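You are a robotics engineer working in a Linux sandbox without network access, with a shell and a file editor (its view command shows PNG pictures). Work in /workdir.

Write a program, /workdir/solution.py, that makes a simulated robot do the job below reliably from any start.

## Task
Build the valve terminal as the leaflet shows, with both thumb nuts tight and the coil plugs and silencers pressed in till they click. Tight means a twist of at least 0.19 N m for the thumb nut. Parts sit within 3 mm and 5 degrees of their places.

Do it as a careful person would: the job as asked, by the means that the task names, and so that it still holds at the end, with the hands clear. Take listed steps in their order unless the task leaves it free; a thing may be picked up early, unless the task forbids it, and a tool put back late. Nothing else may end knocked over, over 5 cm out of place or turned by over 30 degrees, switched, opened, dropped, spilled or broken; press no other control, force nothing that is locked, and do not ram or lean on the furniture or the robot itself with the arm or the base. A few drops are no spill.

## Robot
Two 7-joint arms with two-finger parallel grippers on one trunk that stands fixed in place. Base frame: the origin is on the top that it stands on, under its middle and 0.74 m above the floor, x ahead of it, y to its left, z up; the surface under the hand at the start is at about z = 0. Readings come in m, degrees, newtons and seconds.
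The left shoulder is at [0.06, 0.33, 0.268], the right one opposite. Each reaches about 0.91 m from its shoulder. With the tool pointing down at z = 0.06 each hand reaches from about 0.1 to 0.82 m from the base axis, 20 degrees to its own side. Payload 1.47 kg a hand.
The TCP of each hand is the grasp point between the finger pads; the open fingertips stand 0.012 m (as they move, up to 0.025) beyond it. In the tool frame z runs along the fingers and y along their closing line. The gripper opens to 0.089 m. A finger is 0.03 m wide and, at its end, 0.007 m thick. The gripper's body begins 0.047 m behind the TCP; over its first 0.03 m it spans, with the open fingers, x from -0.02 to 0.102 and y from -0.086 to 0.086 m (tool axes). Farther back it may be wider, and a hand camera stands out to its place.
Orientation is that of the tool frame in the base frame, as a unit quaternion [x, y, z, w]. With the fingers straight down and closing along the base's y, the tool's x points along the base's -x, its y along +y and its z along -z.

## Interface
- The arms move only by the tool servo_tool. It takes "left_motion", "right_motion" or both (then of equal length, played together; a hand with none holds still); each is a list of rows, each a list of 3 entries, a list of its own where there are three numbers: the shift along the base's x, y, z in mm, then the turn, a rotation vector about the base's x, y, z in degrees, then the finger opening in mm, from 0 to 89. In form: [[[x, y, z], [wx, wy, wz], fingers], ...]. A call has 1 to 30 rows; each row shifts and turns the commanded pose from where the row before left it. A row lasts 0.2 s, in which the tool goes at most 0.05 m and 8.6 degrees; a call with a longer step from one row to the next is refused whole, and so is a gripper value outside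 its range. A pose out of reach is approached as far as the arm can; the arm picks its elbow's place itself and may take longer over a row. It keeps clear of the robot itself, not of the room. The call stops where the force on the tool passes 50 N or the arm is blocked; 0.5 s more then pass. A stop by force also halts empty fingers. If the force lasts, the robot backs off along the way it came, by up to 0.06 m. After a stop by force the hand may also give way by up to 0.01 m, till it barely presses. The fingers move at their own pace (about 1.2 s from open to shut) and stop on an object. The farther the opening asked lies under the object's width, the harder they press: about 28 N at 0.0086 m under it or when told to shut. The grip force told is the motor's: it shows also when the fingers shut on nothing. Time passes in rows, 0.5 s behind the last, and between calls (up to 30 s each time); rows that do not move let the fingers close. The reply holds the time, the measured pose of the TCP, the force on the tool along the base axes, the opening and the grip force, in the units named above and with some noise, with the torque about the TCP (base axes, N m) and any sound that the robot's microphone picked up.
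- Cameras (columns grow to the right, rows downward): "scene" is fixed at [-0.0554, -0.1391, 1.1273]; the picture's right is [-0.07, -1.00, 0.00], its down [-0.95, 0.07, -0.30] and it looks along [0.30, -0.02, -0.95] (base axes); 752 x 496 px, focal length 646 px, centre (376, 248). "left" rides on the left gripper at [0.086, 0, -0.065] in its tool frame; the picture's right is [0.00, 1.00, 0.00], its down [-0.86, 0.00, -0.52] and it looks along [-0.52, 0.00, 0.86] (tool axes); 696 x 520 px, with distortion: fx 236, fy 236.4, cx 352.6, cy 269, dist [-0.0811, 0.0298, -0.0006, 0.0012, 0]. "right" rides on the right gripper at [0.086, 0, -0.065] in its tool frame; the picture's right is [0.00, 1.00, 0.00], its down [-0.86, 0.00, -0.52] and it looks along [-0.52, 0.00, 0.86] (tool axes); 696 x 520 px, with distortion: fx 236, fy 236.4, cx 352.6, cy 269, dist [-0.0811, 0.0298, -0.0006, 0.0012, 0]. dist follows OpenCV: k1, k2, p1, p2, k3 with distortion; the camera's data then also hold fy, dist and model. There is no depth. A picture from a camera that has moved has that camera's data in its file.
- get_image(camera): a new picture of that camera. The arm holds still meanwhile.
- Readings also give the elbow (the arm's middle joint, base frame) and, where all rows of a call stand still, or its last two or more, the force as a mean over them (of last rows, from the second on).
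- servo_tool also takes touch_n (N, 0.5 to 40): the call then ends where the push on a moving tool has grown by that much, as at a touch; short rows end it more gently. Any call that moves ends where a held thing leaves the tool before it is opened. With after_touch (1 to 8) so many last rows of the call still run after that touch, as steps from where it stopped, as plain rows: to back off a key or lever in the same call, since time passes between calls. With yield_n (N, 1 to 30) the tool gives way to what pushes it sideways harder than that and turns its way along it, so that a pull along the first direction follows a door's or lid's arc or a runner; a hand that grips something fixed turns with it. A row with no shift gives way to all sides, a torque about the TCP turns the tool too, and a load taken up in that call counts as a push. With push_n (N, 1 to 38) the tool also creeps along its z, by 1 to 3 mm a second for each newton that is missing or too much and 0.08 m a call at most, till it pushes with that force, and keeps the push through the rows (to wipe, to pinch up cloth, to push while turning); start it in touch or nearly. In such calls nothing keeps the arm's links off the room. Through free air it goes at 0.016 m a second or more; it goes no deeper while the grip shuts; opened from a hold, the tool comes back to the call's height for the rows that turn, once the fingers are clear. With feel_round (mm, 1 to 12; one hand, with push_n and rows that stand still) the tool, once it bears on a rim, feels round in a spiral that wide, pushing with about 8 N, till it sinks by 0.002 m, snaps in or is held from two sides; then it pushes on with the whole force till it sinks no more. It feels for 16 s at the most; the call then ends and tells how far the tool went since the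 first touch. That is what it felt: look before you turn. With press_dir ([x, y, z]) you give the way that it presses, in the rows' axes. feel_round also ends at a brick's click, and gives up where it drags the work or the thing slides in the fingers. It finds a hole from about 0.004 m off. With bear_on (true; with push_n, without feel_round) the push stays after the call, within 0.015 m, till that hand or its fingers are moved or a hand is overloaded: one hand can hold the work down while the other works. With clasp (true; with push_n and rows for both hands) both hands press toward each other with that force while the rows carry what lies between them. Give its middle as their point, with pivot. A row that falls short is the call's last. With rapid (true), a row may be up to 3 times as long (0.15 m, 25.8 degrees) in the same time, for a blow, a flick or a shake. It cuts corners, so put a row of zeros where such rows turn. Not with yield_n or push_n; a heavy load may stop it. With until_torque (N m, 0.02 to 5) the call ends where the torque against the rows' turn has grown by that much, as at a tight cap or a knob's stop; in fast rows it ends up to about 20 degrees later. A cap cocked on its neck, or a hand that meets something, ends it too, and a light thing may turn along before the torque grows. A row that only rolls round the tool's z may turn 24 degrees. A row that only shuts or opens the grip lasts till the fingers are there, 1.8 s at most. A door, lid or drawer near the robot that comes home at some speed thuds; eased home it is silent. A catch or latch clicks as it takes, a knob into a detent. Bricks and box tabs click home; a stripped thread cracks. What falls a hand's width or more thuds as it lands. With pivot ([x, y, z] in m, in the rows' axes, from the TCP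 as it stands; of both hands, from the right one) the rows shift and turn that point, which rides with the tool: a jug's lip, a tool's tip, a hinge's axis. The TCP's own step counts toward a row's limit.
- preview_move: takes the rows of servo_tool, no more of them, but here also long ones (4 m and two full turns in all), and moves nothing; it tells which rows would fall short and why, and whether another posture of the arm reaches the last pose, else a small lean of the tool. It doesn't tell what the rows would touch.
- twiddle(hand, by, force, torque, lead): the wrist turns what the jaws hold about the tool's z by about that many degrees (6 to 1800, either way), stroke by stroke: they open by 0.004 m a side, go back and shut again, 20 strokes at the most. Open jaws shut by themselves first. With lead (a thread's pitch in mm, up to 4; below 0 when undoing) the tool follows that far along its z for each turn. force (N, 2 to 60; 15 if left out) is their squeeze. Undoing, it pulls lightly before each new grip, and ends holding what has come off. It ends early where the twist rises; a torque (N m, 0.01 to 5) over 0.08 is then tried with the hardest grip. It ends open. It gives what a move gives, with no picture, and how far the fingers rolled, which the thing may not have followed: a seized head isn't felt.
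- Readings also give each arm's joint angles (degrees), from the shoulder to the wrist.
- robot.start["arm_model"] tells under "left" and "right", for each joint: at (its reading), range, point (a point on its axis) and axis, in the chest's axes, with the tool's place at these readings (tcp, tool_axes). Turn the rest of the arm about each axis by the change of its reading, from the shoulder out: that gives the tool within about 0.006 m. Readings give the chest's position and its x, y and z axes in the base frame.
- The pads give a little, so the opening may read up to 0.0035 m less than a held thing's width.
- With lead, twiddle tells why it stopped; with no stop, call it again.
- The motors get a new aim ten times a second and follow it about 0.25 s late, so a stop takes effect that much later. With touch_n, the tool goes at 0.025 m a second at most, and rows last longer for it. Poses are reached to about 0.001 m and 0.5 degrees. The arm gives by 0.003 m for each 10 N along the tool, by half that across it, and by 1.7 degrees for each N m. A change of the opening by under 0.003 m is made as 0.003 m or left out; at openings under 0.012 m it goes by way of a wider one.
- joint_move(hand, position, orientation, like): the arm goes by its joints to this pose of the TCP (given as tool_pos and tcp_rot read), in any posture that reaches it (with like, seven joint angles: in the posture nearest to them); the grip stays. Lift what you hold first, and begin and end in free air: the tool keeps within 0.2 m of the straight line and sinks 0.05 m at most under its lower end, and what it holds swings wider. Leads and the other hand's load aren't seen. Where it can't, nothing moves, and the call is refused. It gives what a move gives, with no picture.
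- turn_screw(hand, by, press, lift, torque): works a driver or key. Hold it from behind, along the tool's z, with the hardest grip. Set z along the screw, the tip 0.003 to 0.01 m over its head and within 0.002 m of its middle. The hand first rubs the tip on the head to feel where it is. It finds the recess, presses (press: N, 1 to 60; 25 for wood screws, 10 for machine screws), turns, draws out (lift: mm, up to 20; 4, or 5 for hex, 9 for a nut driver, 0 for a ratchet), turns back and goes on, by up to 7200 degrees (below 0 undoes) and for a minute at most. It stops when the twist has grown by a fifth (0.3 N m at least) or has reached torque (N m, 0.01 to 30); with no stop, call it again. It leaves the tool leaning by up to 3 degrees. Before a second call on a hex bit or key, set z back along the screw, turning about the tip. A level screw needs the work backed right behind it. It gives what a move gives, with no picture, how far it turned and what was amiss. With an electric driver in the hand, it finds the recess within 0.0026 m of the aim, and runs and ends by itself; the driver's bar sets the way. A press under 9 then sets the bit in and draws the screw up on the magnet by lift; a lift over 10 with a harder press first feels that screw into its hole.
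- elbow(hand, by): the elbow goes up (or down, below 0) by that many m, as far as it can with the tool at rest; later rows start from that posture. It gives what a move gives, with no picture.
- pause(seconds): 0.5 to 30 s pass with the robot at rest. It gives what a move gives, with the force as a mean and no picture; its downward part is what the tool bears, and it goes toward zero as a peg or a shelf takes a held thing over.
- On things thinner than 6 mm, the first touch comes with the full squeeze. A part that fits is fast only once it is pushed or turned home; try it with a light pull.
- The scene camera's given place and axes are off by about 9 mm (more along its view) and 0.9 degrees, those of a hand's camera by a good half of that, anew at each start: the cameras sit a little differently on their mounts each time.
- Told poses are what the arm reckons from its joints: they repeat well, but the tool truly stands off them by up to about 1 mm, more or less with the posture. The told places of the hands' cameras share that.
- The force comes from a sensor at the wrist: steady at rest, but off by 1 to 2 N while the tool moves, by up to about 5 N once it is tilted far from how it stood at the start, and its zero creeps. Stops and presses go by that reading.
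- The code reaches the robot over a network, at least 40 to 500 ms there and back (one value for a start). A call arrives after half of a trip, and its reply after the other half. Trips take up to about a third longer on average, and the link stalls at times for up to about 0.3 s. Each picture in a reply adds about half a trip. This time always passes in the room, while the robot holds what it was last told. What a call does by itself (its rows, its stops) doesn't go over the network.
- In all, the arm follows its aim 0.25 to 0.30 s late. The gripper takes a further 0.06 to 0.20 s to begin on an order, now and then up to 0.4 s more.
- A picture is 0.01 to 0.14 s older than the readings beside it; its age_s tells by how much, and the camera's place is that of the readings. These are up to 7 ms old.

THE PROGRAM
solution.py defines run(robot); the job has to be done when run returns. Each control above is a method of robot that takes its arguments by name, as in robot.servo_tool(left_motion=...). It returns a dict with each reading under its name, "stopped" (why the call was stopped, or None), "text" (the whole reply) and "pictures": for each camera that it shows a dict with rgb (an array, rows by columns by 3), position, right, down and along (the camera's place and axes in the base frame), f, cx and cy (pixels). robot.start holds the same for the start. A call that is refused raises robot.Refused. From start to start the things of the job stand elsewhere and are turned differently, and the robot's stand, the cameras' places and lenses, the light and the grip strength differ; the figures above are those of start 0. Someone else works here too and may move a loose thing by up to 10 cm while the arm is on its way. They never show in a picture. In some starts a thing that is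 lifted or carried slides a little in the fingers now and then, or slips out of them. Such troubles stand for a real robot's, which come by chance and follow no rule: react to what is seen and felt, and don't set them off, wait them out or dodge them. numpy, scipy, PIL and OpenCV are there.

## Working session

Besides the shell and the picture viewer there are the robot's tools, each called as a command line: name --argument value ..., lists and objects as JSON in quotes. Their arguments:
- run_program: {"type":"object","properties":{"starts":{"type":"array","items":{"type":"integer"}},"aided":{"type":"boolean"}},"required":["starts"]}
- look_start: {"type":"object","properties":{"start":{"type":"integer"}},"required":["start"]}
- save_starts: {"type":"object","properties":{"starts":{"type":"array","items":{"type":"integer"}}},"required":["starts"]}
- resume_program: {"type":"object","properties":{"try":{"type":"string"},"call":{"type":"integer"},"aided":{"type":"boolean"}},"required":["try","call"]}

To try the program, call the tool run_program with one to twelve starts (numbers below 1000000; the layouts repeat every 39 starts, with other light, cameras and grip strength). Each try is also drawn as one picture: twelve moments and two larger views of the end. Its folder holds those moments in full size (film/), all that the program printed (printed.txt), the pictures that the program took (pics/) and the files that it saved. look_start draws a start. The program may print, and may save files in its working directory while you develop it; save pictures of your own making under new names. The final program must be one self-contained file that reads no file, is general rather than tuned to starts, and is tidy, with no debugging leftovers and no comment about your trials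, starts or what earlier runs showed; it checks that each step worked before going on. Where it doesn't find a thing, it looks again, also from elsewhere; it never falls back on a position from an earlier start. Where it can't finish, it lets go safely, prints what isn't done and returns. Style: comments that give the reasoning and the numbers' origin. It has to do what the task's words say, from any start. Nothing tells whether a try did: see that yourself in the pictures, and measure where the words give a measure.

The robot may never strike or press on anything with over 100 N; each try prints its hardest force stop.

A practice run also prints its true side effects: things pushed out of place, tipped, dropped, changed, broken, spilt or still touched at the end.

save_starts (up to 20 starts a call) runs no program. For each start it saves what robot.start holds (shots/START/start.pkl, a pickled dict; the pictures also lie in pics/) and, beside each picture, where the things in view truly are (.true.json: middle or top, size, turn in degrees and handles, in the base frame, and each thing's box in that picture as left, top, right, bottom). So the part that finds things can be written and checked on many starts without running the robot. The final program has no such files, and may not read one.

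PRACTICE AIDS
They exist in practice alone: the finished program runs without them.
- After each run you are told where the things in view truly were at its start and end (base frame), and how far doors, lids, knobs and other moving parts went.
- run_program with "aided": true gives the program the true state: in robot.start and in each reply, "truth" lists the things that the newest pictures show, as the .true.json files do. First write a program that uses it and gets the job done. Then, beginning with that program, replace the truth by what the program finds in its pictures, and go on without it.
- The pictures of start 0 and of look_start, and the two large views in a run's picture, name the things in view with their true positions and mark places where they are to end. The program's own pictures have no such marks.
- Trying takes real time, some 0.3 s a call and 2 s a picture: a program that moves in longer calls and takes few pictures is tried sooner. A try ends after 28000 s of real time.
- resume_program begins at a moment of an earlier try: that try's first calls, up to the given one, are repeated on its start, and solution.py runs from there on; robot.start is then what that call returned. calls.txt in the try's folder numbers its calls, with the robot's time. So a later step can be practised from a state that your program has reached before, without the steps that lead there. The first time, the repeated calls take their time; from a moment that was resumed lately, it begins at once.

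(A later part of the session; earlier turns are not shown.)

```bash
cd /workdir; cat src/55_grasps.py src/60_plans.py
```

```text
# ---------------------------------------------------------------- how the parts can be held and how they lie

Grasp = namedtuple("Grasp", "tool width cost")  # the tool's pose in the part's frame
TIP_GAP = 1.8  # left between a fingertip and what the part rests on


def pinch(tip, way, closing, width, costs=(0, 0)):
    """The two grasps whose fingertips point this way and end at tip: the camera may be on either side."""
    way = unit(np.asarray(way, float))
    return [Grasp(frame(np.cross(y, way), y, way, tip - way * tip_reach(width)), width, cost)
            for y, cost in zip((closing, -closing), costs)]


def slanted(corner, slant, width, cost):
    """A grasp for a part that lies on its -y side and is to stand up, the fingers slant degrees from upright at first.

    The fingertips' lowest corner then is at this (y, z) of the part. The camera has to be on the upper side.
    """
    sine, cosine = np.sin(np.radians(slant)), np.cos(np.radians(slant))
    tip = np.r_[0, corner] + FINGER_HALF * np.array([0, sine, -cosine])
    return [grasp for grasp in pinch(tip, (0, -cosine, -sine), X, width, (cost, cost)) if grasp.tool[1, 0] > 0]


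def all_round(solid, closing_axes, gap=TIP_GAP):
    """Grasps of a solid from sixteen sides; the slanting ones can turn it from one face on to the next."""
    grasps = []
    for k, angle in itertools.product(closing_axes, np.radians(np.add.outer((0, 90, 180, 270), (0, 30, 45, 60)).flat)):
        i, j = np.eye(3)[[(k + 1) % 3, (k + 2) % 3]]
        way, across = np.cos(angle) * i + np.sin(angle) * j, np.cos(angle) * j - np.sin(angle) * i
        # The fingertips' corners stay short of the faces that they point at.
        deepest = np.minimum(solid.half - gap - FINGER_HALF * np.abs(across), 8)
        tip = solid.centre + np.sign(way) * (np.abs(way) > 0.1) * deepest
        grasps += pinch(tip, way, np.eye(3)[k], 2 * solid.half[k], [10 + 8 * abs(np.sin(2 * angle)) + solid.half[k] / 4] * 2)
    return grasps


def astride_bar(x, lean):
    """The grasps across the clamp bar at x, with the fingers leaning along it."""
    sine, cosine = np.sin(np.radians(lean)), np.cos(np.radians(lean))
    return pinch((x, 0, TIP_GAP + FINGER_HALF * abs(sine)), (sine, 0, -cosine), Y, 14, [10 + abs(x) / 4 + abs(lean) / 2] * 2)


def touches(lean):
    """Tool poses that set the shut fingertips on the origin: upright with their middle or an end, or leaning with an edge."""
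    ways = [(0 * X, x, 0) for x in (0, -10, 10)] if not lean else [
        (lean * X, 0, 7), (-lean * X, 0, -7), (lean * Y, -FINGER_HALF, 0), (-lean * Y, FINGER_HALF, 0)]
    return [turn(yaw * Z) @ DOWN @ turn(tilt) @ shift(-x, -y, -tip_reach(0)) for yaw in range(0, 360, 30) for tilt, x, y in ways]


class Kind:
    """A sort of part: its shape, how many there are, the turns that leave it alike, the ways it can lie, and its grasps."""

    def __init__(self, shape, count, turns, rests, fitting, turning):
        self.shape, self.name, self.count = shape, shape.name, count
        self.fitting, self.grasps = fitting, fitting + turning
        self.twins = np.array([shift(*shape.middle) @ turn(vector) @ shift(*-shape.middle) for vector in turns])
        self.spheres = np.vstack([spheres_in(solid, 7) for solid in shape.solids if solid.half.min() > 1])
        # Each rest has the part's body over the origin; the first is how it is laid out.
        body = max(shape.solids, key=lambda solid: solid.half.prod())
        tipped = [turn(vector) @ shift(*-body.centre) for vector in rests]
        self.rests = [raised(pose, -apply(pose, shape.edge_points)[:, 2].min()) for pose in tipped]

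    def twin_near(self, pose, other):
        """Of the poses that look like this one, the one turned most like the other."""
        poses = pose @ self.twins
        return poses[(poses[:, :3, :3] * other[:3, :3]).sum((1, 2)).argmax()]

    def holds(self):
        """For each rest and each grasp, whether the hand keeps off the table."""
        lying = np.array(self.rests)[:, None] @ self.twins
        placed = [carry(lying @ grasp.tool, hand_spheres(grasp.width)) for grasp in self.grasps]
        return np.column_stack([(spheres[..., 2] - spheres[..., 3]).min(-1).max(-1) > 0.4 for spheres in placed])

    def turns_needed(self):
        """For each rest, how often a part has to be put down on another side before it can be fitted."""
        needed = np.where(self.holds[:, :len(self.fitting)].any(1), 0, 9)
        for _ in self.rests:
            needed = np.minimum(needed, np.where(self.holds @ self.holds.T, needed + 1, 9).min(1))
        return needed


def valve_kind(shape):
    # Between fitted neighbours the gap is 14 wide: the fingers' thin ends go between the bodies, ahead of the coils.
    fitting = pinch((0, -11, 16), -Z, X, 22, (12, 0))
    return Kind(shape, 2, [0 * Z], [0 * Z, 90 * Y, -90 * Y, -90 * X, 90 * X, 143 * X], fitting, all_round(shape.solids[0], (0, 1)))


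QUARTERS = [90 * k * Z for k in range(4)]
ROUND = [15 * k * Z for k in range(24)]
WHITE, BLUE = valve_kind(WHITE_VALVE), valve_kind(BLUE_VALVE)
BLANK = Kind(BLOCK, 1, [0 * Z, 180 * Z], [0 * Z, 90 * Y, 90 * X, 180 * X], pinch((0, -11, 16), -Z, X, 22, (12, 0)),
             all_round(BLOCK.solids[0], (0, 1)))
# Behind the fitted bar only station 4 has no coil, so that is where a finger has room.
CLAMP = Kind(BAR, 1, [0 * Z, 180 * Z], [0 * Z], pinch((STATIONS[3], 0, TIP_GAP), -Z, Y, 14, (6, 0)),
             [grasp for x in (-90, -60, -20, 0, 20, 60, 90) for lean in (0, -25, 25, -50, 50) for grasp in astride_bar(x, lean)])
# A nut can also lie tilted, on the rims of its hub and its knurl. The pads meet it only along a line, so they go deep.
THUMB = Kind(NUT, 2, ROUND, [0 * Z, 90 * X, 180 * X, 38 * X], pinch((0, 0, 3), -Z, Y, 24.6)[:1],
             all_round(NUT.bounds, (0,), gap=0.8) + pinch((0, -9, 8.5), -Y, Z, 17, (25, 25)))
# Where a lying plug or silencer has no room at its sides, it can be taken by its ends.
COIL_PLUG = Kind(PLUG, 4, QUARTERS, [90 * X, 0 * Z, 180 * X],
                 slanted((TIP_GAP - 9, 17), 55, 18, 0) + slanted((TIP_GAP - 9, 21), 45, 18, 3) + pinch((0, 0, 6), -Z, X, 18)[:1],
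                 all_round(PLUG.solids[0], (0,)) + pinch((0, TIP_GAP - 9, 13.5), -Y, Z, 27, (25, 25)))
MUFFLER = Kind(SILENCER, 2, ROUND, [93 * X, 180 * X],
               slanted((TIP_GAP - 7.7, 33), 55, 15.4, 0) + slanted((TIP_GAP - 7.7, 37), 45, 15.4, 3),
               all_round(rod(0, 0, 7.7, (20.4, 49.5)), (0,)) + pinch((0, -5, 24.8), -Y, Z, 49.5, (25, 25)))
STAND = Kind(HOLDER, 1, [0 * Z, 180 * Z], [0 * Z], [], [])
KINDS = [WHITE, BLUE, BLANK, CLAMP, THUMB, COIL_PLUG, MUFFLER, STAND]
# ---------------------------------------------------------------- planning a part's way

# How an arm gets at a part: the part's pose as the grasp takes it, the opening of the fingers,
# the tool's pose in free air from which it comes down, and the arm's posture up there.
Access = namedtuple("Access", "pose opening hover joints cost")
Move = namedtuple("Move", "arm grasp pick place fits")
Drag = namedtuple("Drag", "arm access way cost")


class Thing:
    """A part at a pose, with how sharply and how surely it was last seen there.

    One picture tells the pose of a part that lies flat on the table. One that may have fallen is unsure
    till it has been studied from several sides, which counts as sharper than any one picture.
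    """

    def __init__(self, kind, pose):
        self.kind, self.pose = kind, pose
        self.fitted, self.height = False, 0.0  # whether it is on its place, and how high over its seat
        self.sharpness, self.trust, self.inspected, self.unsure = 0.0, 0.0, False, False

    @property
    def studied(self):
        return self.sharpness == np.inf

    def gap_to(self, pose):
        """How far the part's middle is shifted (mm), and the part turned (degrees), from a pose or one that looks like it."""
        to_middle = shift(*self.kind.shape.middle)
        step = difference(pose @ to_middle, self.kind.twin_near(self.pose, pose) @ to_middle)
        return length(step[:3]), length(step[3:])

    @property
    def middle(self):
        return apply(self.pose, self.kind.shape.middle)

    @property
    def solids(self):
        return [(self.pose, solid) for solid in self.kind.shape.solids]


class Bench:
    """What is known to stand on the table, and the ways to move a part among it."""

    def __init__(self, rig):
        self.rig, self.things = rig, []
        self.manifold = None
        self.fixtures = []  # posed solids besides the manifold: the leaflet, the wall and the side tables
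        self.body = [(np.eye(4), solid) for solid in TRUNK + [solid for arm in rig.arms for solid in arm.chain.column]]
        self.barred = []  # arms with tool poses that turned out not to work

    def solids(self, without=None):
        posed = self.fixtures + [solid for thing in self.things if thing is not without for solid in thing.solids]
        return posed + [(self.manifold, solid) for solid in MANIFOLD.solids if self.manifold is not None]

    def loose(self, kind):
        return [thing for thing in self.things if thing.kind is kind and not thing.fitted]

    def missing(self, kind):
        return sum(thing.kind is kind for thing in self.things) < kind.count

    def space(self, arm, without=None, parked=False, extra=()):
        other = self.rig.other(arm)
        return Space(arm, other, other.parking if parked else other.joints, self.solids(without) + list(extra))

    def send(self, arm, joints, opening=None):
        """Takes an arm to a posture, with the other one out of its way."""
        other = self.rig.other(arm)
        if not other.parked:
            other.travel(other.parking, self.space(other))
        if opening is not None and abs(opening - arm.asked) > 0.5:
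            arm.grip(opening)
        arm.travel(joints, self.space(arm))

    @contextlib.contextmanager
    def barring(self, arm, tool):
        """After a setback in this block, the arm is not sent to this pose of the tool again."""
        try:
            yield
        except Setback:
            self.barred.append((arm.side, tool))
            raise

    def access(self, arm, space, kind, grasp, poses, gaps, tries=3):
        """The cheapest way for an arm to get a grasp on to a part in one of some poses, or None.

        The gaps are what the fingers may stand open on each side of the part, the wider ones preferred.
        With no kind of part given, the poses are the tool's own.
        """
        tools, options = poses @ grasp.tool, []
        usable, doubt = space.for_hand(tools, hand_spheres(grasp.width)) > 0.4, np.zeros(len(tools))
        for side, tool in self.barred:
            if side == arm.side:  # where an arm has failed once, the other one has the better chance
                apart = difference(np.broadcast_to(tool, tools.shape), tools)
                usable &= length(apart) > 20
                doubt += 15 * (length(apart[:, :3]) < 40)
        rows = np.flatnonzero(usable)
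        for gap in gaps:
            if len(rows):
                spheres = hand_spheres(grasp.width + 2 * gap)
                way = np.array([raised(tools[rows], height) for height in (0, 6, 14, LIFT)])
                room = space.for_hand(way, spheres, -np.inf).min(0)
                cost = doubt[rows] + 2 * (gaps[0] - gap) + 3 * np.maximum(0, 7 - room)
                cost += np.maximum(0, 22 - space.body.clearance(carry(way, spheres)).min(0))
                options += [(c, row, grasp.width + 2 * gap) for c, row, r in zip(cost, rows, room) if r > 0.4]
                rows = rows[room < 7]
        # Worth trying first are the poses that lean the hand towards its shoulder and keep its roll joint free.
        outward = unit((tools[:, :3, 3] - arm.chain.shoulder) * (1, 1, 0))
        awkward = -10 * (outward * tools[:, :3, 2]).sum(1) + 20 * np.maximum(0, -(outward * tools[:, :3, 0]).sum(1) - 0.75)
        load, found = carry(inverse(grasp.tool), kind.spheres if kind else NO_LOAD), []
        for cost, row, opening in sorted(options, key=lambda option: option[0] + awkward[option[1]])[:tries]:
            above, part = raised(tools[row], LIFT), Thing(kind, poses[row]).solids if kind else ()
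            hover = next(space.ways_up(above, hand_spheres(opening), load, part), None)
            if posture := hover is not None and arm.reach([hover, above, tools[row]], space):
                found.append(Access(poses[row], opening, hover, posture.joints, cost + posture.cost))
        return min(found, key=lambda access: access.cost, default=None)

    def plan(self, thing, goal, put_downs=(0, 1, 2, 3)):
        """The first move of a part's way to its goal, on which it is put down as seldom as may be, of the numbers given."""
        kind = thing.kind
        spaces = {arm: self.space(arm, thing, parked=True) for arm in self.rig.arms}
        # A part's way leads from stop to stop: "here", "goal", or a rest on an open spot of the table.
        stops = self.stops(thing)
        poses = {"here": thing.pose, "goal": goal, **stops}

        @functools.cache
        def access(arm, index, stop):
            gaps = RELEASE_GAPS if stop == "goal" else PICK_GAPS
            return self.access(arm, spaces[arm], kind, kind.grasps[index], poses[stop] @ kind.twins, gaps)

        def move(arm, index, start, end):
            if access(arm, index, start) and access(arm, index, end):
                return Move(arm, kind.grasps[index], access(arm, index, start), access(arm, index, end), end == "goal")
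            return None

        @functools.cache
        def onward(start, count, limit):
            """The first move of a way with so many put-downs, on which only the first pick may cost more than the limit."""
            if not count:
                moves = [move(arm, index, start, "goal") for arm in spaces for index in range(len(kind.fitting))]
                return min((each for each in moves if each and move_cost(each) < limit), key=move_cost, default=None)
            useful = kind.holds & (kind.turns_needed < count)[:, None]
            picks = [(kind.grasps[index].cost + pick.cost, arm, index) for arm in spaces for index in np.flatnonzero(useful.any(0))
                     if (pick := access(arm, index, start)) and (start == "here" or pick.cost < limit / 2)]
            for _, arm, index in sorted(picks, key=lambda pick: pick[0])[:4]:
                for end in stops:
                    first = useful[end[0], index] and move(arm, index, start, end)
                    if first and first.place.cost + swing(first) < limit / 2 and onward(end, count - 1, limit):
                        return first
            return None

        direct = onward("here", 0, np.inf) if 0 in put_downs else None
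        if direct:
            staged = move_cost(direct) > AWKWARD and 1 in put_downs and onward("here", 1, AWKWARD)
            return staged if staged and move_cost(staged) + AWKWARD / 2 < move_cost(direct) else direct
        ways = (onward("here", count, limit) for count in put_downs if count for limit in (AWKWARD, 2 * AWKWARD))
        return next(filter(None, ways), None)

    def plan_drag(self, thing):
        """For a part that no grasp gets at, a way to slide it into the open with the shut fingertips on its top; or None."""
        half, own = thing.kind.shape.bounds.half, Obstacles(thing.solids)
        over = thing.middle + 100 * Z + np.outer((0, -0.4, 0.4), thing.pose[:3, half.argmax()] * half.max())
        tops = [eye - (depth - 1) * Z for eye in over if np.isfinite(depth := own.cast(eye, -Z[None])[0][0])]
        ways = np.array([far * spoke(angle) for far in (20, 40, 70) for angle in steps_along(np.pi, 0.4)])
        slides = np.array([[shift(*(share * way)) for share in np.linspace(0, 1, 9)] for way in ways])
        # A part lies in the open when the fingers have 30 mm round it and the hand, 95 mm higher up, has 120.
        posed, spheres = self.solids(thing) + self.body, carry(slides @ thing.pose, thing.kind.spheres)
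        room = Obstacles(posed).clearance(spheres, 30)
        openness = 2 * room + Obstacles(posed + [(self.manifold, SKYLINE)]).clearance(spheres + (0, 0, 95, 0), 120)
        gain = (room >= np.minimum(room[:, :1] - 0.3, 4)).all(1) * (openness[:, -1] - openness[:, 0] - 0.1 * length(ways))
        drags = []
        for lean, arm in itertools.product((0, 25, 45), self.rig.arms):
            space = self.space(arm, parked=True)
            tools = np.array([shift(*top) @ touch for top in tops for touch in touches(lean)])
            access = self.access(arm, space, None, Grasp(np.eye(4), 0, 0), tools, (0,), tries=16)
            for k in np.argsort(-gain)[:12] if access else ():
                path = slides[k] @ access.pose
                passable = gain[k] > 3 and self.space(arm, thing, parked=True).for_hand(path, hand_spheres(0)).min() > 0.4
                if passable and arm.reach([access.hover, access.pose, path[-1]], space):
                    # Flat on the part, the fingertips hold it far better than with an edge.
                    drags.append(Drag(arm, access, ways[k], access.cost + 0.6 * lean - 0.5 * gain[k]))
                    break
        return min(drags, key=lambda drag: drag.cost, default=None)

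    def hemmed_in(self, thing, later):
        """Whether a hand would have no easy way to a part if these posed solids stood there as well."""
        kind, spaces = thing.kind, [(arm, self.space(arm, thing, parked=True, extra=later)) for arm in self.rig.arms]
        ways = (self.access(arm, space, kind, grasp, thing.pose @ kind.twins, PICK_GAPS)
                for grasp in kind.grasps for arm, space in spaces)
        return not any(access and access.cost < AWKWARD / 2 for access in ways)

    def lodgings(self, thing, move):
        """A few ways to put down a held part that cannot go where it was to: on open spots, lastly where it was taken from."""
        space, stops = self.space(move.arm, parked=True), self.stops(thing)
        ways = (self.access(move.arm, space, thing.kind, move.grasp, stops[stop] @ thing.kind.twins, PICK_GAPS)
                for stop in sorted(stops, key=lambda stop: thing.kind.turns_needed[stop[0]]))
        return itertools.chain(itertools.islice((way for way in ways if way and way.cost < AWKWARD / 2), 2), [move.pick])

    def stops(self, thing):
        """A part's poses on open spots of the table, by its rest, the spot and its heading."""
        return {(order, tuple(spot), yaw): shift(*spot) @ turn((heading(self.manifold) + yaw) * Z) @ rest
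                for spot in self.free_spots(thing) for yaw in (0, 180, 45, 225, 90, 270, 135, 315)
                for order, rest in enumerate(thing.kind.rests)}

    def free_spots(self, thing, count=5):
        """Open places on the table to put a part down, at an easy reach and not far from where it is."""
        grid = apply(self.manifold, np.array(list(itertools.product(range(-440, 441, 20), range(-260, 121, 20), [0]))))
        radius = length(thing.kind.shape.bounds.half[:2])
        probes = np.column_stack([grid + 10 * Z, np.full(len(grid), radius)])[:, None]
        room = Obstacles(self.solids(thing) + self.body).clearance(probes, 90)
        reaches = np.array([length((grid - arm.chain.shoulder)[:, :2]) for arm in self.rig.arms])
        cost = 0.1 * length(grid - thing.middle) - room + 0.4 * np.maximum(0, np.abs(reaches - 480) - 110).sum(0)
        cost[(room < 15) | (length(grid - thing.middle) < 30)] = np.inf
        spots = []
        while len(spots) < count and np.isfinite(cost.min()):
            spots.append(grid[cost.argmin()])
            cost[length(grid - spots[-1]) < 90] = np.inf
        return spots


def swing(move):
    """The cost of the change of posture in a move; a large one cannot be made with the hand kept low."""
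    return np.interp(length(move.pick.joints - move.place.joints), (0, 140, 400), (0, 3, 45))


def move_cost(move):
    return move.grasp.cost + move.pick.cost + move.place.cost + swing(move)


AWKWARD = 56.0  # a move that costs more is cramped enough to prefer putting the part down on the way
LIFT = 25.0  # the last stretch down to a part, and the first one up, is always plumb
PICK_GAPS, RELEASE_GAPS = (10, 6, 3.5), (3, 2)
```

```bash
cd /workdir; cat src/80_handling.py src/90_job.py
```

```text
# ---------------------------------------------------------------- picking up and putting down

class Hold:
    """A part between an arm's fingers, with its pose in the tool's frame."""

    def __init__(self, thing, move):
        self.thing, self.move, self.arm, self.shape = thing, move, move.arm, thing.kind.shape
        # Closing, the fingers centre the part and square it up; along their faces it stays as it lay.
        to_middle = shift(*self.shape.middle)
        planned = inverse(move.grasp.tool) @ to_middle
        step = difference(planned, inverse(self.arm.tool) @ thing.pose @ to_middle) * (1, 0, 1, 0, 1, 0)
        self.pose = moved(planned, step) @ inverse(to_middle)

    @property
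    def lost(self):
        return self.arm.opening < self.move.grasp.width - 4.5  # the pads give by up to 3.5

    def measure(self, view):
        """Finds the part in the fingers, where it may have slid downward and outward, and gives its edges' support."""
        cover, slide = Obstacles(view.hand(0)), unit(view.tool[:3, 2] - Z)
        axes = frame(np.cross(view.tool[:3, 1], slide), view.tool[:3, 1], slide, 0 * Z)
        # The camera lies in the plane that a part can swivel in, so only the long bar shows a swivel.
        swivels = (0, -4, 4) if self.thing.kind is CLAMP else (0,)
        # Sideways it may seem as far off as the arm stands off its told pose.
        guesses = [shift(*(slid * slide)) @ view.tool @ shift(y=aside) @ turn(angle * Y) @ self.pose
                   for slid in (0, 2, 4.5) for angle in swivels for aside in (0, -1.2, 1.2)]
        fits = [best_fit(view, self.shape, some, cover, stiffness((0.05, 0.5, 0.5, 0.1, 0.05 + max(swivels), 0.1), axes))
                for some in (guesses[:3], guesses)]
        pose, backing = fits[int(fits[1][1] > fits[0][1] + 0.1)]
        if self.thing.kind is CLAMP:  # how far along it the fingers are shows only at the hole and the end under the camera
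            hole = min((np.array([x, 0, 10]) for x, _ in STUDS), key=lambda hole: length(apply(pose, hole) - view.eye))
            guesses = [pose @ shift(along) for along in sorted(np.linspace(-6, 6, 9), key=abs)]
            better, share = best_fit(view, BAR.around(hole, 14), guesses, cover, stiffness((2, 0.3, 0.01, 0.01, 0.01, 0.01), pose))
            if share > 0.88 and view.shows(view.pixels(apply(pose, hole)), 20):  # the long edges alone make two thirds
                pose = better
        self.pose = inverse(view.tool) @ pose
        self.arm.load = carry(self.pose, self.thing.kind.spheres)
        return backing


class Hands:
    """Takes parts from the table and puts them back on it."""

    def __init__(self, lookout):
        self.lookout, self.bench = lookout, lookout.bench
        self.hold = None

    def look_again(self, arm, thing):
        """Finds a part anew in this arm's picture, and gives it as it now lies; it has to be about where it was."""
        view = arm.look()
        if thing.studied and self.lookout.confirm(view, thing):
            return thing
        thing.sharpness = 0
        self.lookout.observe(view)
        near = [other for other in self.bench.loose(thing.kind) if length(other.middle - thing.middle) < 20]
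        if not near:
            raise Setback(f"the {thing.kind.name} is no longer there")
        return min(near, key=lambda other: length(other.middle - thing.middle))

    def approach(self, arm, access, tool):
        """Takes an empty hand over a pose of the tool."""
        with self.bench.barring(arm, tool):
            self.bench.send(arm, access.joints, access.opening)

    def pick(self, thing, move):
        """Takes a part and lifts it into free air."""
        bench, arm, kind, grasp = self.bench, move.arm, thing.kind, move.grasp
        self.approach(arm, move.pick, move.pick.pose @ grasp.tool)
        thing = self.look_again(arm, thing)
        pose = kind.twin_near(thing.pose, move.pick.pose)
        access = bench.access(arm, bench.space(arm, thing), kind, grasp, pose[None], PICK_GAPS)
        if access is None or thing.gap_to(move.pick.pose)[1] > 20:
            raise Setback(f"the {kind.name} lies otherwise than it seemed")
        move, tool = move._replace(pick=access), pose @ grasp.tool
        if access.opening != move.pick.opening or abs(arm.asked - access.opening) > 0.5:
            arm.grip(access.opening)
        thing.sharpness, thing.unsure = 0, True  # should this fail, the part is to be read anew and studied
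        with bench.barring(arm, tool):
            arm.go(access.hover)
            arm.go(raised(tool, LIFT), touch_n=8)
            arm.go(tool, pace=5, touch_n=8, rest=1)

        # Someone may have moved it meanwhile; if not, this closest look tells best how it will sit in the fingers.
        thing.pose = pose
        if not self.lookout.confirm(arm.look(), thing):
            raise Setback(f"the {kind.name} is not between the fingers")
        arm.grip(0)
        if abs(arm.opening - grasp.width + 1.5) > 3:
            arm.grip(access.opening)
            raise Setback(f"the fingers did not close on the {kind.name} as they should")
        bench.things.remove(thing)
        self.hold = Hold(thing, move)
        arm.load = carry(self.hold.pose, kind.spheres)
        arm.go(raised(tool, LIFT), pace=12)
        arm.go(access.hover, pace=15)

    def carry_to(self, access):
        hold = self.hold
        try:
            self.bench.send(hold.arm, access.joints)
        except Setback:
            if not hold.lost:
                self.bench.barred.append((hold.arm.side, access.pose @ hold.move.grasp.tool))
            raise

    def let_go(self, opening):
        """Opens the fingers, and gives the part as it stays behind."""
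        hold, self.hold = self.hold, None
        thing, hold.arm.load = Thing(hold.thing.kind, hold.arm.tool @ hold.pose), NO_LOAD
        self.bench.things.append(thing)
        hold.arm.grip(opening)
        return thing

    def set_down(self, access):
        """Puts the held part on the table, by touch."""
        hold, arm = self.hold, self.hold.arm
        self.carry_to(access)
        hold.measure(arm.look())
        # However the part sits in the fingers now, the hand keeps its planned tilt and only stops higher or lower.
        tool = access.pose @ hold.move.grasp.tool
        planned, held = (apply(pose, hold.shape.edge_points)[:, 2].min() for pose in (access.pose, tool @ hold.pose))
        tool = raised(tool, max(planned - held, -1))
        arm.go(raised(tool, LIFT), touch_n=8)
        if not arm.servo(raised(tool, 6), pace=5, touch_n=5):  # a part that has swivelled far touches sooner
            arm.servo(raised(tool, -3), pace=1.5, touch_n=3)
        if hold.lost:
            raise Setback(f"the {hold.thing.kind.name} slipped")
        thing = self.let_go(access.opening)
        if (flat := laid_flat(thing.kind, thing.pose)) is not None:  # let go, it settles
            thing.pose = flat
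        self.lookout.upset.add(thing.kind)
        self.withdraw(arm)
        self.lookout.observe(arm.look())

    def drag(self, thing, drag):
        """Slides a part over the table, pressing on it with the shut fingertips, whose pads grip better than the table does."""
        arm, was = drag.arm, thing.middle
        self.approach(arm, drag.access, drag.access.pose)
        thing = self.look_again(arm, thing)
        if length(thing.middle - was) > 4:
            raise Setback(f"the {thing.kind.name} lies otherwise than it seemed")
        tool = shift(*(thing.middle - was)) @ drag.access.pose
        with self.bench.barring(arm, tool):
            arm.go(raised(tool, LIFT), touch_n=8)
            arm.go(raised(tool, 5), pace=5, touch_n=8)
        push, stretches = max(1, arm.force[2] + 5), round(length(drag.way) / 10)
        arm.servo(raised(tool, -8), pace=1.5, touch_n=3)
        level = arm.tool[2, 3]
        arm.servo(rest=2, push_n=push, press_dir=[0, 0, -1])
        for _ in range(stretches):
            stopped = arm.servo(shift(*drag.way / stretches) @ arm.aim, pace=3, touch_n=15, push_n=push, press_dir=[0, 0, -1])
            if stopped or abs(arm.tool[2, 3] - level) > 4:  # the part tumbles, or the fingertips have left it
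                break
        thing.pose, thing.sharpness = shift(*((arm.tool - tool)[:3, 3] * (1, 1, 0))) @ thing.pose, 0
        self.lookout.upset.add(thing.kind)
        self.withdraw(arm)
        self.lookout.observe(arm.look())

    def withdraw(self, arm):
        """Takes a hand up into free air. Close to its own body the robot may refuse the plumb way, but not a slanting one."""
        space, hand = self.bench.space(arm), hand_spheres(arm.opening)
        if space.for_hand(arm.tool[None], np.vstack([hand, arm.load]), FLOOR - MARGIN)[0] <= MARGIN:
            arm.servo(raised(arm.aim, LIFT), pace=12, touch_n=15)
            for hover in itertools.chain(space.ways_up(arm.aim, hand, arm.load), [raised(arm.aim, 70)]):
                if not arm.servo(hover, touch_n=10):
                    break

    def recover(self):
        """After a setback: puts down what is still held, frees the hands, and looks at where it happened."""
        hold = self.hold
        if hold and not hold.lost:
            self.withdraw(hold.arm)
            for access in self.bench.lodgings(hold.thing, hold.move):
                with contextlib.suppress(Setback):
                    self.set_down(access)
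                if not self.hold or hold.lost:
                    break
                self.withdraw(hold.arm)
            else:  # no way anywhere: down to whatever lies below, so that nothing falls
                hold.arm.servo(raised(hold.arm.aim, -hold.arm.aim[2, 3]), pace=3, touch_n=4)
                self.let_go(hold.arm.opening + 6).unsure = True
        if self.hold:
            self.lookout.miss(hold.thing.kind, np.minimum(hold.arm.tool[:3, 3], (np.inf, np.inf, 60)))
            self.hold, hold.arm.load = None, NO_LOAD
        for arm in self.bench.rig.arms:
            if not arm.parked:
                self.withdraw(arm)
                self.lookout.observe(arm.look())
# ---------------------------------------------------------------- the job

# A step of the leaflet: its part's place on the manifold, and three heights over that: from which the part slides on to it,
# at which it comes to rest (a nut on the thread's start, a push fit on its catch), and under which it is safe to let go.
Step = namedtuple("Step", "name kind place depth rest safe")
BAR_FOOT, NUT_FOOT = DECK + 30, DECK + 40
# A valve that has swivelled by 4 degrees in the fingers stays 2 mm high till it is let go.
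STEPS = [Step(f"{kind.name} in station {number}", kind, shift(STATIONS[number - 1], 0, DECK), 6, 0, 3.3)
         for number, kind in ((1, WHITE), (2, BLUE), (3, WHITE), (5, BLUE), (4, BLANK))]
STEPS += [Step("clamp bar", CLAMP, shift(0, STUDS[0][1], BAR_FOOT), STUD_TOP - BAR_FOOT + 1, 0, 3.5)]
STEPS += [Step(f"{side} thumb nut", THUMB, shift(x, y, NUT_FOOT), STUD_TOP - NUT_FOOT, 6, 8.8)
          for side, (x, y) in zip(("left", "right"), STUDS)]
STEPS += [Step(f"coil plug in station {number}", COIL_PLUG, shift(STATIONS[number - 1], COIL_Y, DECK + COIL_TOP), 7.5, 4, 5.9)
          for number in (1, 2, 3, 5)]
STEPS += [Step(f"{side} silencer", MUFFLER, shift(x, y, PORT_TOP - STEM), STEM, 1.5, 8.5)
          for side, (x, y) in zip(("left", "right"), PORTS)]

PUSH_FITS = (COIL_PLUG, MUFFLER)
NUTS = [step for step in STEPS if step.kind is THUMB]
Task = namedtuple("Task", "name action step")

PITCH = 1.0  # of the M6 studs
TIGHT = 0.26  # N m: the 0.19 that the task asks for, and a third more for the wrist's reading


@functools.lru_cache(maxsize=2)
def terminal(names):
    """The manifold with the parts of these steps on it, as one shape."""
    parts = [solid._replace(centre=solid.centre + step.place[:3, 3]) for step in STEPS if step.name in names
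             for solid in step.kind.shape.solids]
    return Shape("terminal", MANIFOLD.solids + parts, spacing=1.5)


class Job:
    """Goes through the leaflet's steps, and checks each."""

    def __init__(self, robot):
        self.rig = Rig(robot)
        self.bench = Bench(self.rig)
        self.lookout = Lookout(self.bench)
        self.hands = Hands(self.lookout)
        self.fitted = {}  # the things in place, by their steps' names
        self.tasks = []
        for step in STEPS:
            self.tasks.append(Task(f"fitting the {step.name}", self.install, step))
            if step.kind in PUSH_FITS:
                self.tasks.append(Task(f"pressing in the {step.name}", self.press_home, step))
            if step.kind is THUMB:
                self.tasks.append(Task(f"running down the {step.name}", self.run_down, step))
            if step is NUTS[-1]:  # a nut tightened alone would lever the bar's other end up, so they take turns
                self.tasks += [Task(f"{verb} the {nut.name}", self.tighten, nut)
                               for verb, nut in zip(("tightening", "tightening", "retightening"), (step, *NUTS))]
        self.done = set()  # the tasks' names
        self.setbacks = Counter()

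    def left(self):
        return [task for task in self.tasks if task.name not in self.done]

    def build(self):
        self.lookout.begin()
        self.lookout.survey()
        for _ in range(8):
            if self.attempt(Task("making room", self.make_room, None)):
                break
        tries = Counter()
        while self.left():
            task = self.left()[0]
            tries[task.name] += 1
            if tries[task.name] > 30 or max(self.setbacks.values(), default=0) > 4:
                raise Setback(f"{task.name} does not succeed")
            if self.attempt(task):
                self.done.add(task.name)

    def attempt(self, task):
        """Has one go at a task, and clears up if that fails; tells whether the task is done."""
        try:
            return task.action(task.step)
        except Setback as setback:
            print(f"{task.name}: {setback}")
            self.setbacks[task.name, str(setback)] += 1
            self.hands.recover()
            return False

    def finish(self):
        """Lets go and takes both hands well away."""
        if self.bench.manifold is not None:
            self.hands.recover()
            for arm in self.rig.arms:
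                with contextlib.suppress(Setback):  # an arm that finds no way stays where it is, in free air
                    arm.travel(arm.parking, self.bench.space(arm))

    # ------------------------------------------------ getting a part to its place

    def make_room(self, _):
        """Moves one part that the growing terminal would hem in into the open; tells whether there was none."""
        bench, last = self.bench, {step.kind: index for index, step in enumerate(STEPS)}
        for thing in [thing for thing in bench.things if thing.kind in last]:
            later = [(bench.manifold @ step.place, solid) for step in STEPS[:last[thing.kind]] for solid in step.kind.shape.solids]
            near = Obstacles([(bench.manifold, SKYLINE)]).clearance(carry(thing.pose, thing.kind.spheres), 100) < 100
            if near and later and bench.hemmed_in(thing, later):
                if self.lookout.inspect(thing):
                    return False
                if self.shift(thing, bench.plan(thing, bench.manifold @ STEPS[last[thing.kind]].place, put_downs=(1,))):
                    return False
        return True

    def shift(self, thing, move):
        """Puts a part down elsewhere by a move, or drags it if there is none; tells whether there was a way."""
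        if move:
            self.hands.pick(thing, move)
            self.hands.set_down(move.place)
        elif move := self.bench.plan_drag(thing):
            self.hands.drag(thing, move)
        return bool(move)

    def install(self, step):
        """Makes one move towards a step; tells whether its part is in place now."""
        goal = self.bench.manifold @ step.place
        things = sorted(self.lookout.find(step.kind), key=lambda thing: length(thing.middle - goal[:3, 3]))
        for thing in things:
            if thing.unsure:
                self.lookout.inspect(thing)
                return False
            step_off = difference(goal, step.kind.twin_near(thing.pose, goal))
            # A part that was lost from sight may stand on its place after all; till it is made fast, it may lean there.
            if length(step_off[:2]) < 2.5 and -2.5 < step_off[2] < step.safe and length(step_off[3:5]) < (12 if step.rest else 3):
                return self.adopt(step, thing, step_off[2])
        # One that has fallen may lie in the others' way, and so goes first.
        fallen = [thing for thing in things if thing.studied]
        for thing, move in itertools.chain(self.choices(fallen, goal), self.choices(things, goal)):
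            if self.lookout.inspect(thing):
                return False
            if move and move.fits:
                self.hands.pick(thing, move)
                return self.insert(step)
            if self.shift(thing, move):
                return False
        self.bench.barred.clear()
        for thing in things:  # it may lie otherwise than it seemed
            thing.unsure = True
        raise Setback(f"there is no way to get hold of the {step.kind.name}")

    def choices(self, things, goal):
        """Parts with their first moves towards a goal: easy ones, then ones by way of the table, then with no move at all."""
        easy = [(thing, move) for thing in things if (move := self.bench.plan(thing, goal, (0,))) and move_cost(move) < AWKWARD]
        yield from sorted(easy, key=lambda choice: move_cost(choice[1]))
        yield from ((thing, move) for thing in things if (move := self.bench.plan(thing, goal)))
        yield from ((thing, None) for thing in things)

    def adopt(self, step, thing, height):
        """Books a part as standing on its place, this high over its seat."""
        thing.pose, thing.fitted, thing.height = self.bench.manifold @ step.place, True, max(height, 0)
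        self.fitted[step.name] = thing
        return True

    def manifold_in(self, view, step, extra=()):
        """The manifold's pose as this picture shows it round a step's place, which cancels the errors of arm and camera."""
        shape = terminal(frozenset(self.fitted) - {step.name}).around(step.place[:3, 3], 100 + step.kind.shape.bounds.half[0])
        loose = [solid for thing in self.bench.things if not thing.fitted for solid in thing.solids]
        cover = Obstacles(view.hand(1.5) + loose + list(extra))
        prior = stiffness((0.8, 0.8, 0.5, 0.15, 0.15, 0.15))
        return fit_pose(shape, self.bench.manifold, [(view, cover)], prior, (5, 4, 3, 2, 1.5, 1.5))

    def aim(self, step):
        """The tool's pose that puts the held part in its place, from one picture that shows both."""
        hold, arm = self.hands.hold, self.hands.hold.arm
        view = arm.look()
        if hold.lost or hold.measure(view) < 0.3:
            raise Setback(f"the {step.kind.name} does not sit well in the fingers")
        manifold = self.manifold_in(view, step, [(view.tool @ hold.pose, solid) for solid in hold.shape.solids])
        tool = manifold @ inverse(self.bench.manifold) @ hold.move.place.pose @ inverse(hold.pose)
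        # The planned pose has room; one that makes up for a slide may not.
        way = np.array([raised(tool, height) for height in (0, 8, 16, 30)])
        if (self.bench.space(arm).for_hand(way, hand_spheres(hold.move.grasp.width)).min() < -1
                or length(difference(tool, hold.move.place.pose @ hold.move.grasp.tool)[3:]) > 20):
            raise Setback(f"the {step.kind.name} has slid too far in the fingers")
        return tool

    def insert(self, step):
        """Takes the held part to its place and makes it fast there."""
        hands, hold, arm = self.hands, self.hands.hold, self.hands.hold.arm
        self.rig.heard = ""
        hands.carry_to(hold.move.place)
        tool = self.aim(step)
        arm.go(raised(tool, max(LIFT, step.depth + 12)), touch_n=8)
        for _ in range(3):
            arm.go(raised(tool, step.depth + 8), touch_n=8, rest=1)
            tool = self.aim(step)
            arm.go(raised(tool, step.depth + 3), touch_n=8, rest=1)
            if self.seat(step, arm, tool):
                break
            if hold.lost:
                raise Setback(f"the {step.kind.name} slipped")
            arm.servo(raised(arm.aim, step.depth + 8 + tool[2, 3] - arm.aim[2, 3]), pace=8)
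        else:
            raise Setback(f"the {step.kind.name} does not go in")
        thing = hands.let_go(hold.move.place.opening)
        self.adopt(step, thing, arm.tool[2, 3] - tool[2, 3])
        if step.kind is THUMB:  # at once, since it only balances on the stud's tip
            self.spin(step, arm, tool)
        hands.withdraw(arm)
        if step.kind not in PUSH_FITS and abs(self.locate(step, arm)) > step.safe:  # a push fit is checked as it is pressed
            self.lose(step)
        return True

    def seat(self, step, arm, tool):
        """Lowers the part by touch and feels for its way in if it stands on a rim; tells whether it came to rest."""
        unloaded = arm.force
        arm.servo(raised(arm.aim, -step.depth - 8), pace=2, touch_n=5)
        if arm.tool[2, 3] - tool[2, 3] > step.rest + 1.5 and not self.hands.hold.lost:
            arm.servo(rest=3, push_n=8, feel_round=3, press_dir=[0, 0, -1])
            arm.relax(unloaded)
        off = (arm.tool - tool)[:3, 3]
        return "snap" in self.rig.heard or (not self.hands.hold.lost and length(off[:2]) < 7 and -3 < off[2] < step.safe)

    def locate(self, step, arm):
        """Looks for a part that was let go on its place; gives how high it stands above its seat."""
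        view, thing = arm.look(), self.fitted[step.name]
        place = self.manifold_in(view, step) @ step.place
        guesses = [raised(place, height) for height in np.arange(0, step.depth + 2, 3)]
        for prior in stiffness((0.3, 0.3, 3, 0.5, 0.5, 0.5)), ON_PLACE:  # the less play it is given sideways, the truer its height
            pose, backing = best_fit(view, step.kind.shape, guesses, self.lookout.cover(view, thing, 1), prior)
            if backing > 0.45:
                thing.height = pose[2, 3] - place[2, 3]
                return thing.height
        self.lose(step)

    def lose(self, step):
        """Takes back a step whose part is not where it should be, so that the place is studied."""
        thing = self.fitted.pop(step.name)
        self.done -= {task.name for task in self.tasks if task.step is step}
        thing.pose, thing.fitted, thing.sharpness, thing.unsure = raised(thing.pose, thing.height), False, np.inf, True
        self.lookout.miss(step.kind, thing.middle)
        raise Setback(f"the {step.kind.name} is not seen on its place")

    # ------------------------------------------------ the nuts

    def twiddle(self, arm, degrees, **options):
        reply = self.rig.call("twiddle", hand=arm.side, by=degrees, force=15, lead=PITCH * np.sign(degrees), **options)
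        arm.aim, arm.asked = arm.tool, arm.opening
        return reply

    def grip_nut(self, arm, tool, height):
        """Brings the open fingers round a nut, however the wrist is rolled."""
        arm.go(shift(*(tool[:3, 3] + height * Z - arm.aim[:3, 3])) @ arm.aim, pace=5, touch_n=8, rest=1)

    def spin(self, step, arm, tool):
        """Turns a nut down its stud till it is just clear of the bar."""
        for _ in range(6):
            height = self.locate(step, arm)
            if height < 0.9:
                return
            self.grip_nut(arm, tool, height)
            if self.twiddle(arm, max(90, 360 * min(height - 0.3, 4) / PITCH))["stopped"] and height < 5:
                return

    def come_over(self, step, grasps, gap):
        """Brings a hand plumb over a part on its place; gives the arm and the tool's pose for one of these grasps."""
        bench, thing = self.bench, self.fitted[step.name]
        spaces = {arm: bench.space(arm, thing, parked=True) for arm in self.rig.arms}
        options = [(access.cost + grasp.cost + 20 * arm.parked, arm, grasp, access) for arm in spaces for grasp in grasps
                   if (access := bench.access(arm, spaces[arm], step.kind, grasp, thing.pose[None], (gap,)))]
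        if not options:
            bench.barred.clear()
            raise Setback("neither hand gets at it")
        _, arm, grasp, access = min(options, key=lambda option: option[0])
        self.hands.approach(arm, access, access.pose @ grasp.tool)
        tool = self.manifold_in(arm.look(), step, thing.solids) @ step.place @ grasp.tool
        with self.bench.barring(arm, tool):
            arm.go(raised(tool, LIFT), touch_n=8)
        return arm, tool

    def come_to_nut(self, step):
        return self.come_over(step, [THUMB.fitting[0]._replace(tool=twin @ THUMB.fitting[0].tool) for twin in THUMB.twins[::3]], 6)

    def run_down(self, step):
        """Spins a nut down that was found again half way."""
        if self.fitted[step.name].height > 1.5:
            arm, tool = self.come_to_nut(step)
            self.grip_nut(arm, tool, self.fitted[step.name].height)
            self.spin(step, arm, tool)
            self.hands.withdraw(arm)
            if self.locate(step, arm) > 2.5:
                raise Setback("it does not go down its stud")
        return True

    def tighten(self, step):
        arm, tool = self.come_to_nut(step)
        stalls = 0
        for _ in range(5):
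            self.grip_nut(arm, tool, 1)
            reply = self.twiddle(arm, 720, torque=TIGHT)
            # It is tight once a fresh grip meets the whole torque at once, or a second grip meets it too.
            if "rose to the torque" in (reply["stopped"] or ""):
                stalls += 1 + (reply["fingers rolled"] < 45)
            if stalls > 1:
                self.hands.withdraw(arm)
                return True
        raise Setback("it does not get tight")

    # ------------------------------------------------ the push fits

    def press_home(self, step):
        """Presses a plug or silencer in with the shut fingertips, which unlike a grip leave it free to line itself up."""
        top = 2 * step.kind.shape.middle
        arm, tool = self.come_over(step, pinch(top, -Z, X, 0) + pinch(top, -Z, Y, 0), 0)
        for force in (22, 26, 31, 36):  # push fits take up to 30 N
            # The fingertips have to meet its top between these heights.
            if arm.servo(raised(tool, step.safe + 3), pace=3, touch_n=6) or not arm.servo(raised(tool, -7), pace=2, touch_n=3):
                self.lose(step)
            arm.servo(rest=8, push_n=force, press_dir=[0, 0, -1], yield_n=2)
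            home = "snap" in self.rig.heard  # a click as the push eases off is worth one more push
            arm.servo(rest=8, push_n=2, press_dir=[0, 0, -1])
            if home:
                break
        height = arm.tool[2, 3] - tool[2, 3]
        self.hands.withdraw(arm)
        if height < (2.5 if "snap" in self.rig.heard else 1.5):
            return True
        # It has jammed askew; a squeeze from either side sets it upright.
        for closing in X, Y:
            arm, tool = self.come_over(step, pinch(top - 14 * Z, -Z, closing, step.kind.fitting[0].width), 3)
            arm.go(raised(tool, height), pace=5, touch_n=8, rest=1)
            opening = arm.asked
            arm.grip(0)
            arm.grip(opening)
            self.hands.withdraw(arm)
        raise Setback(f"it stays {height:.1f} mm high")


def run(robot):
    job = Job(robot)
    try:
        job.build()
    except Setback as setback:
        print(f"Stopped: {setback}. Not done: {', '.join(task.name for task in job.left())}.")
    job.finish()
```

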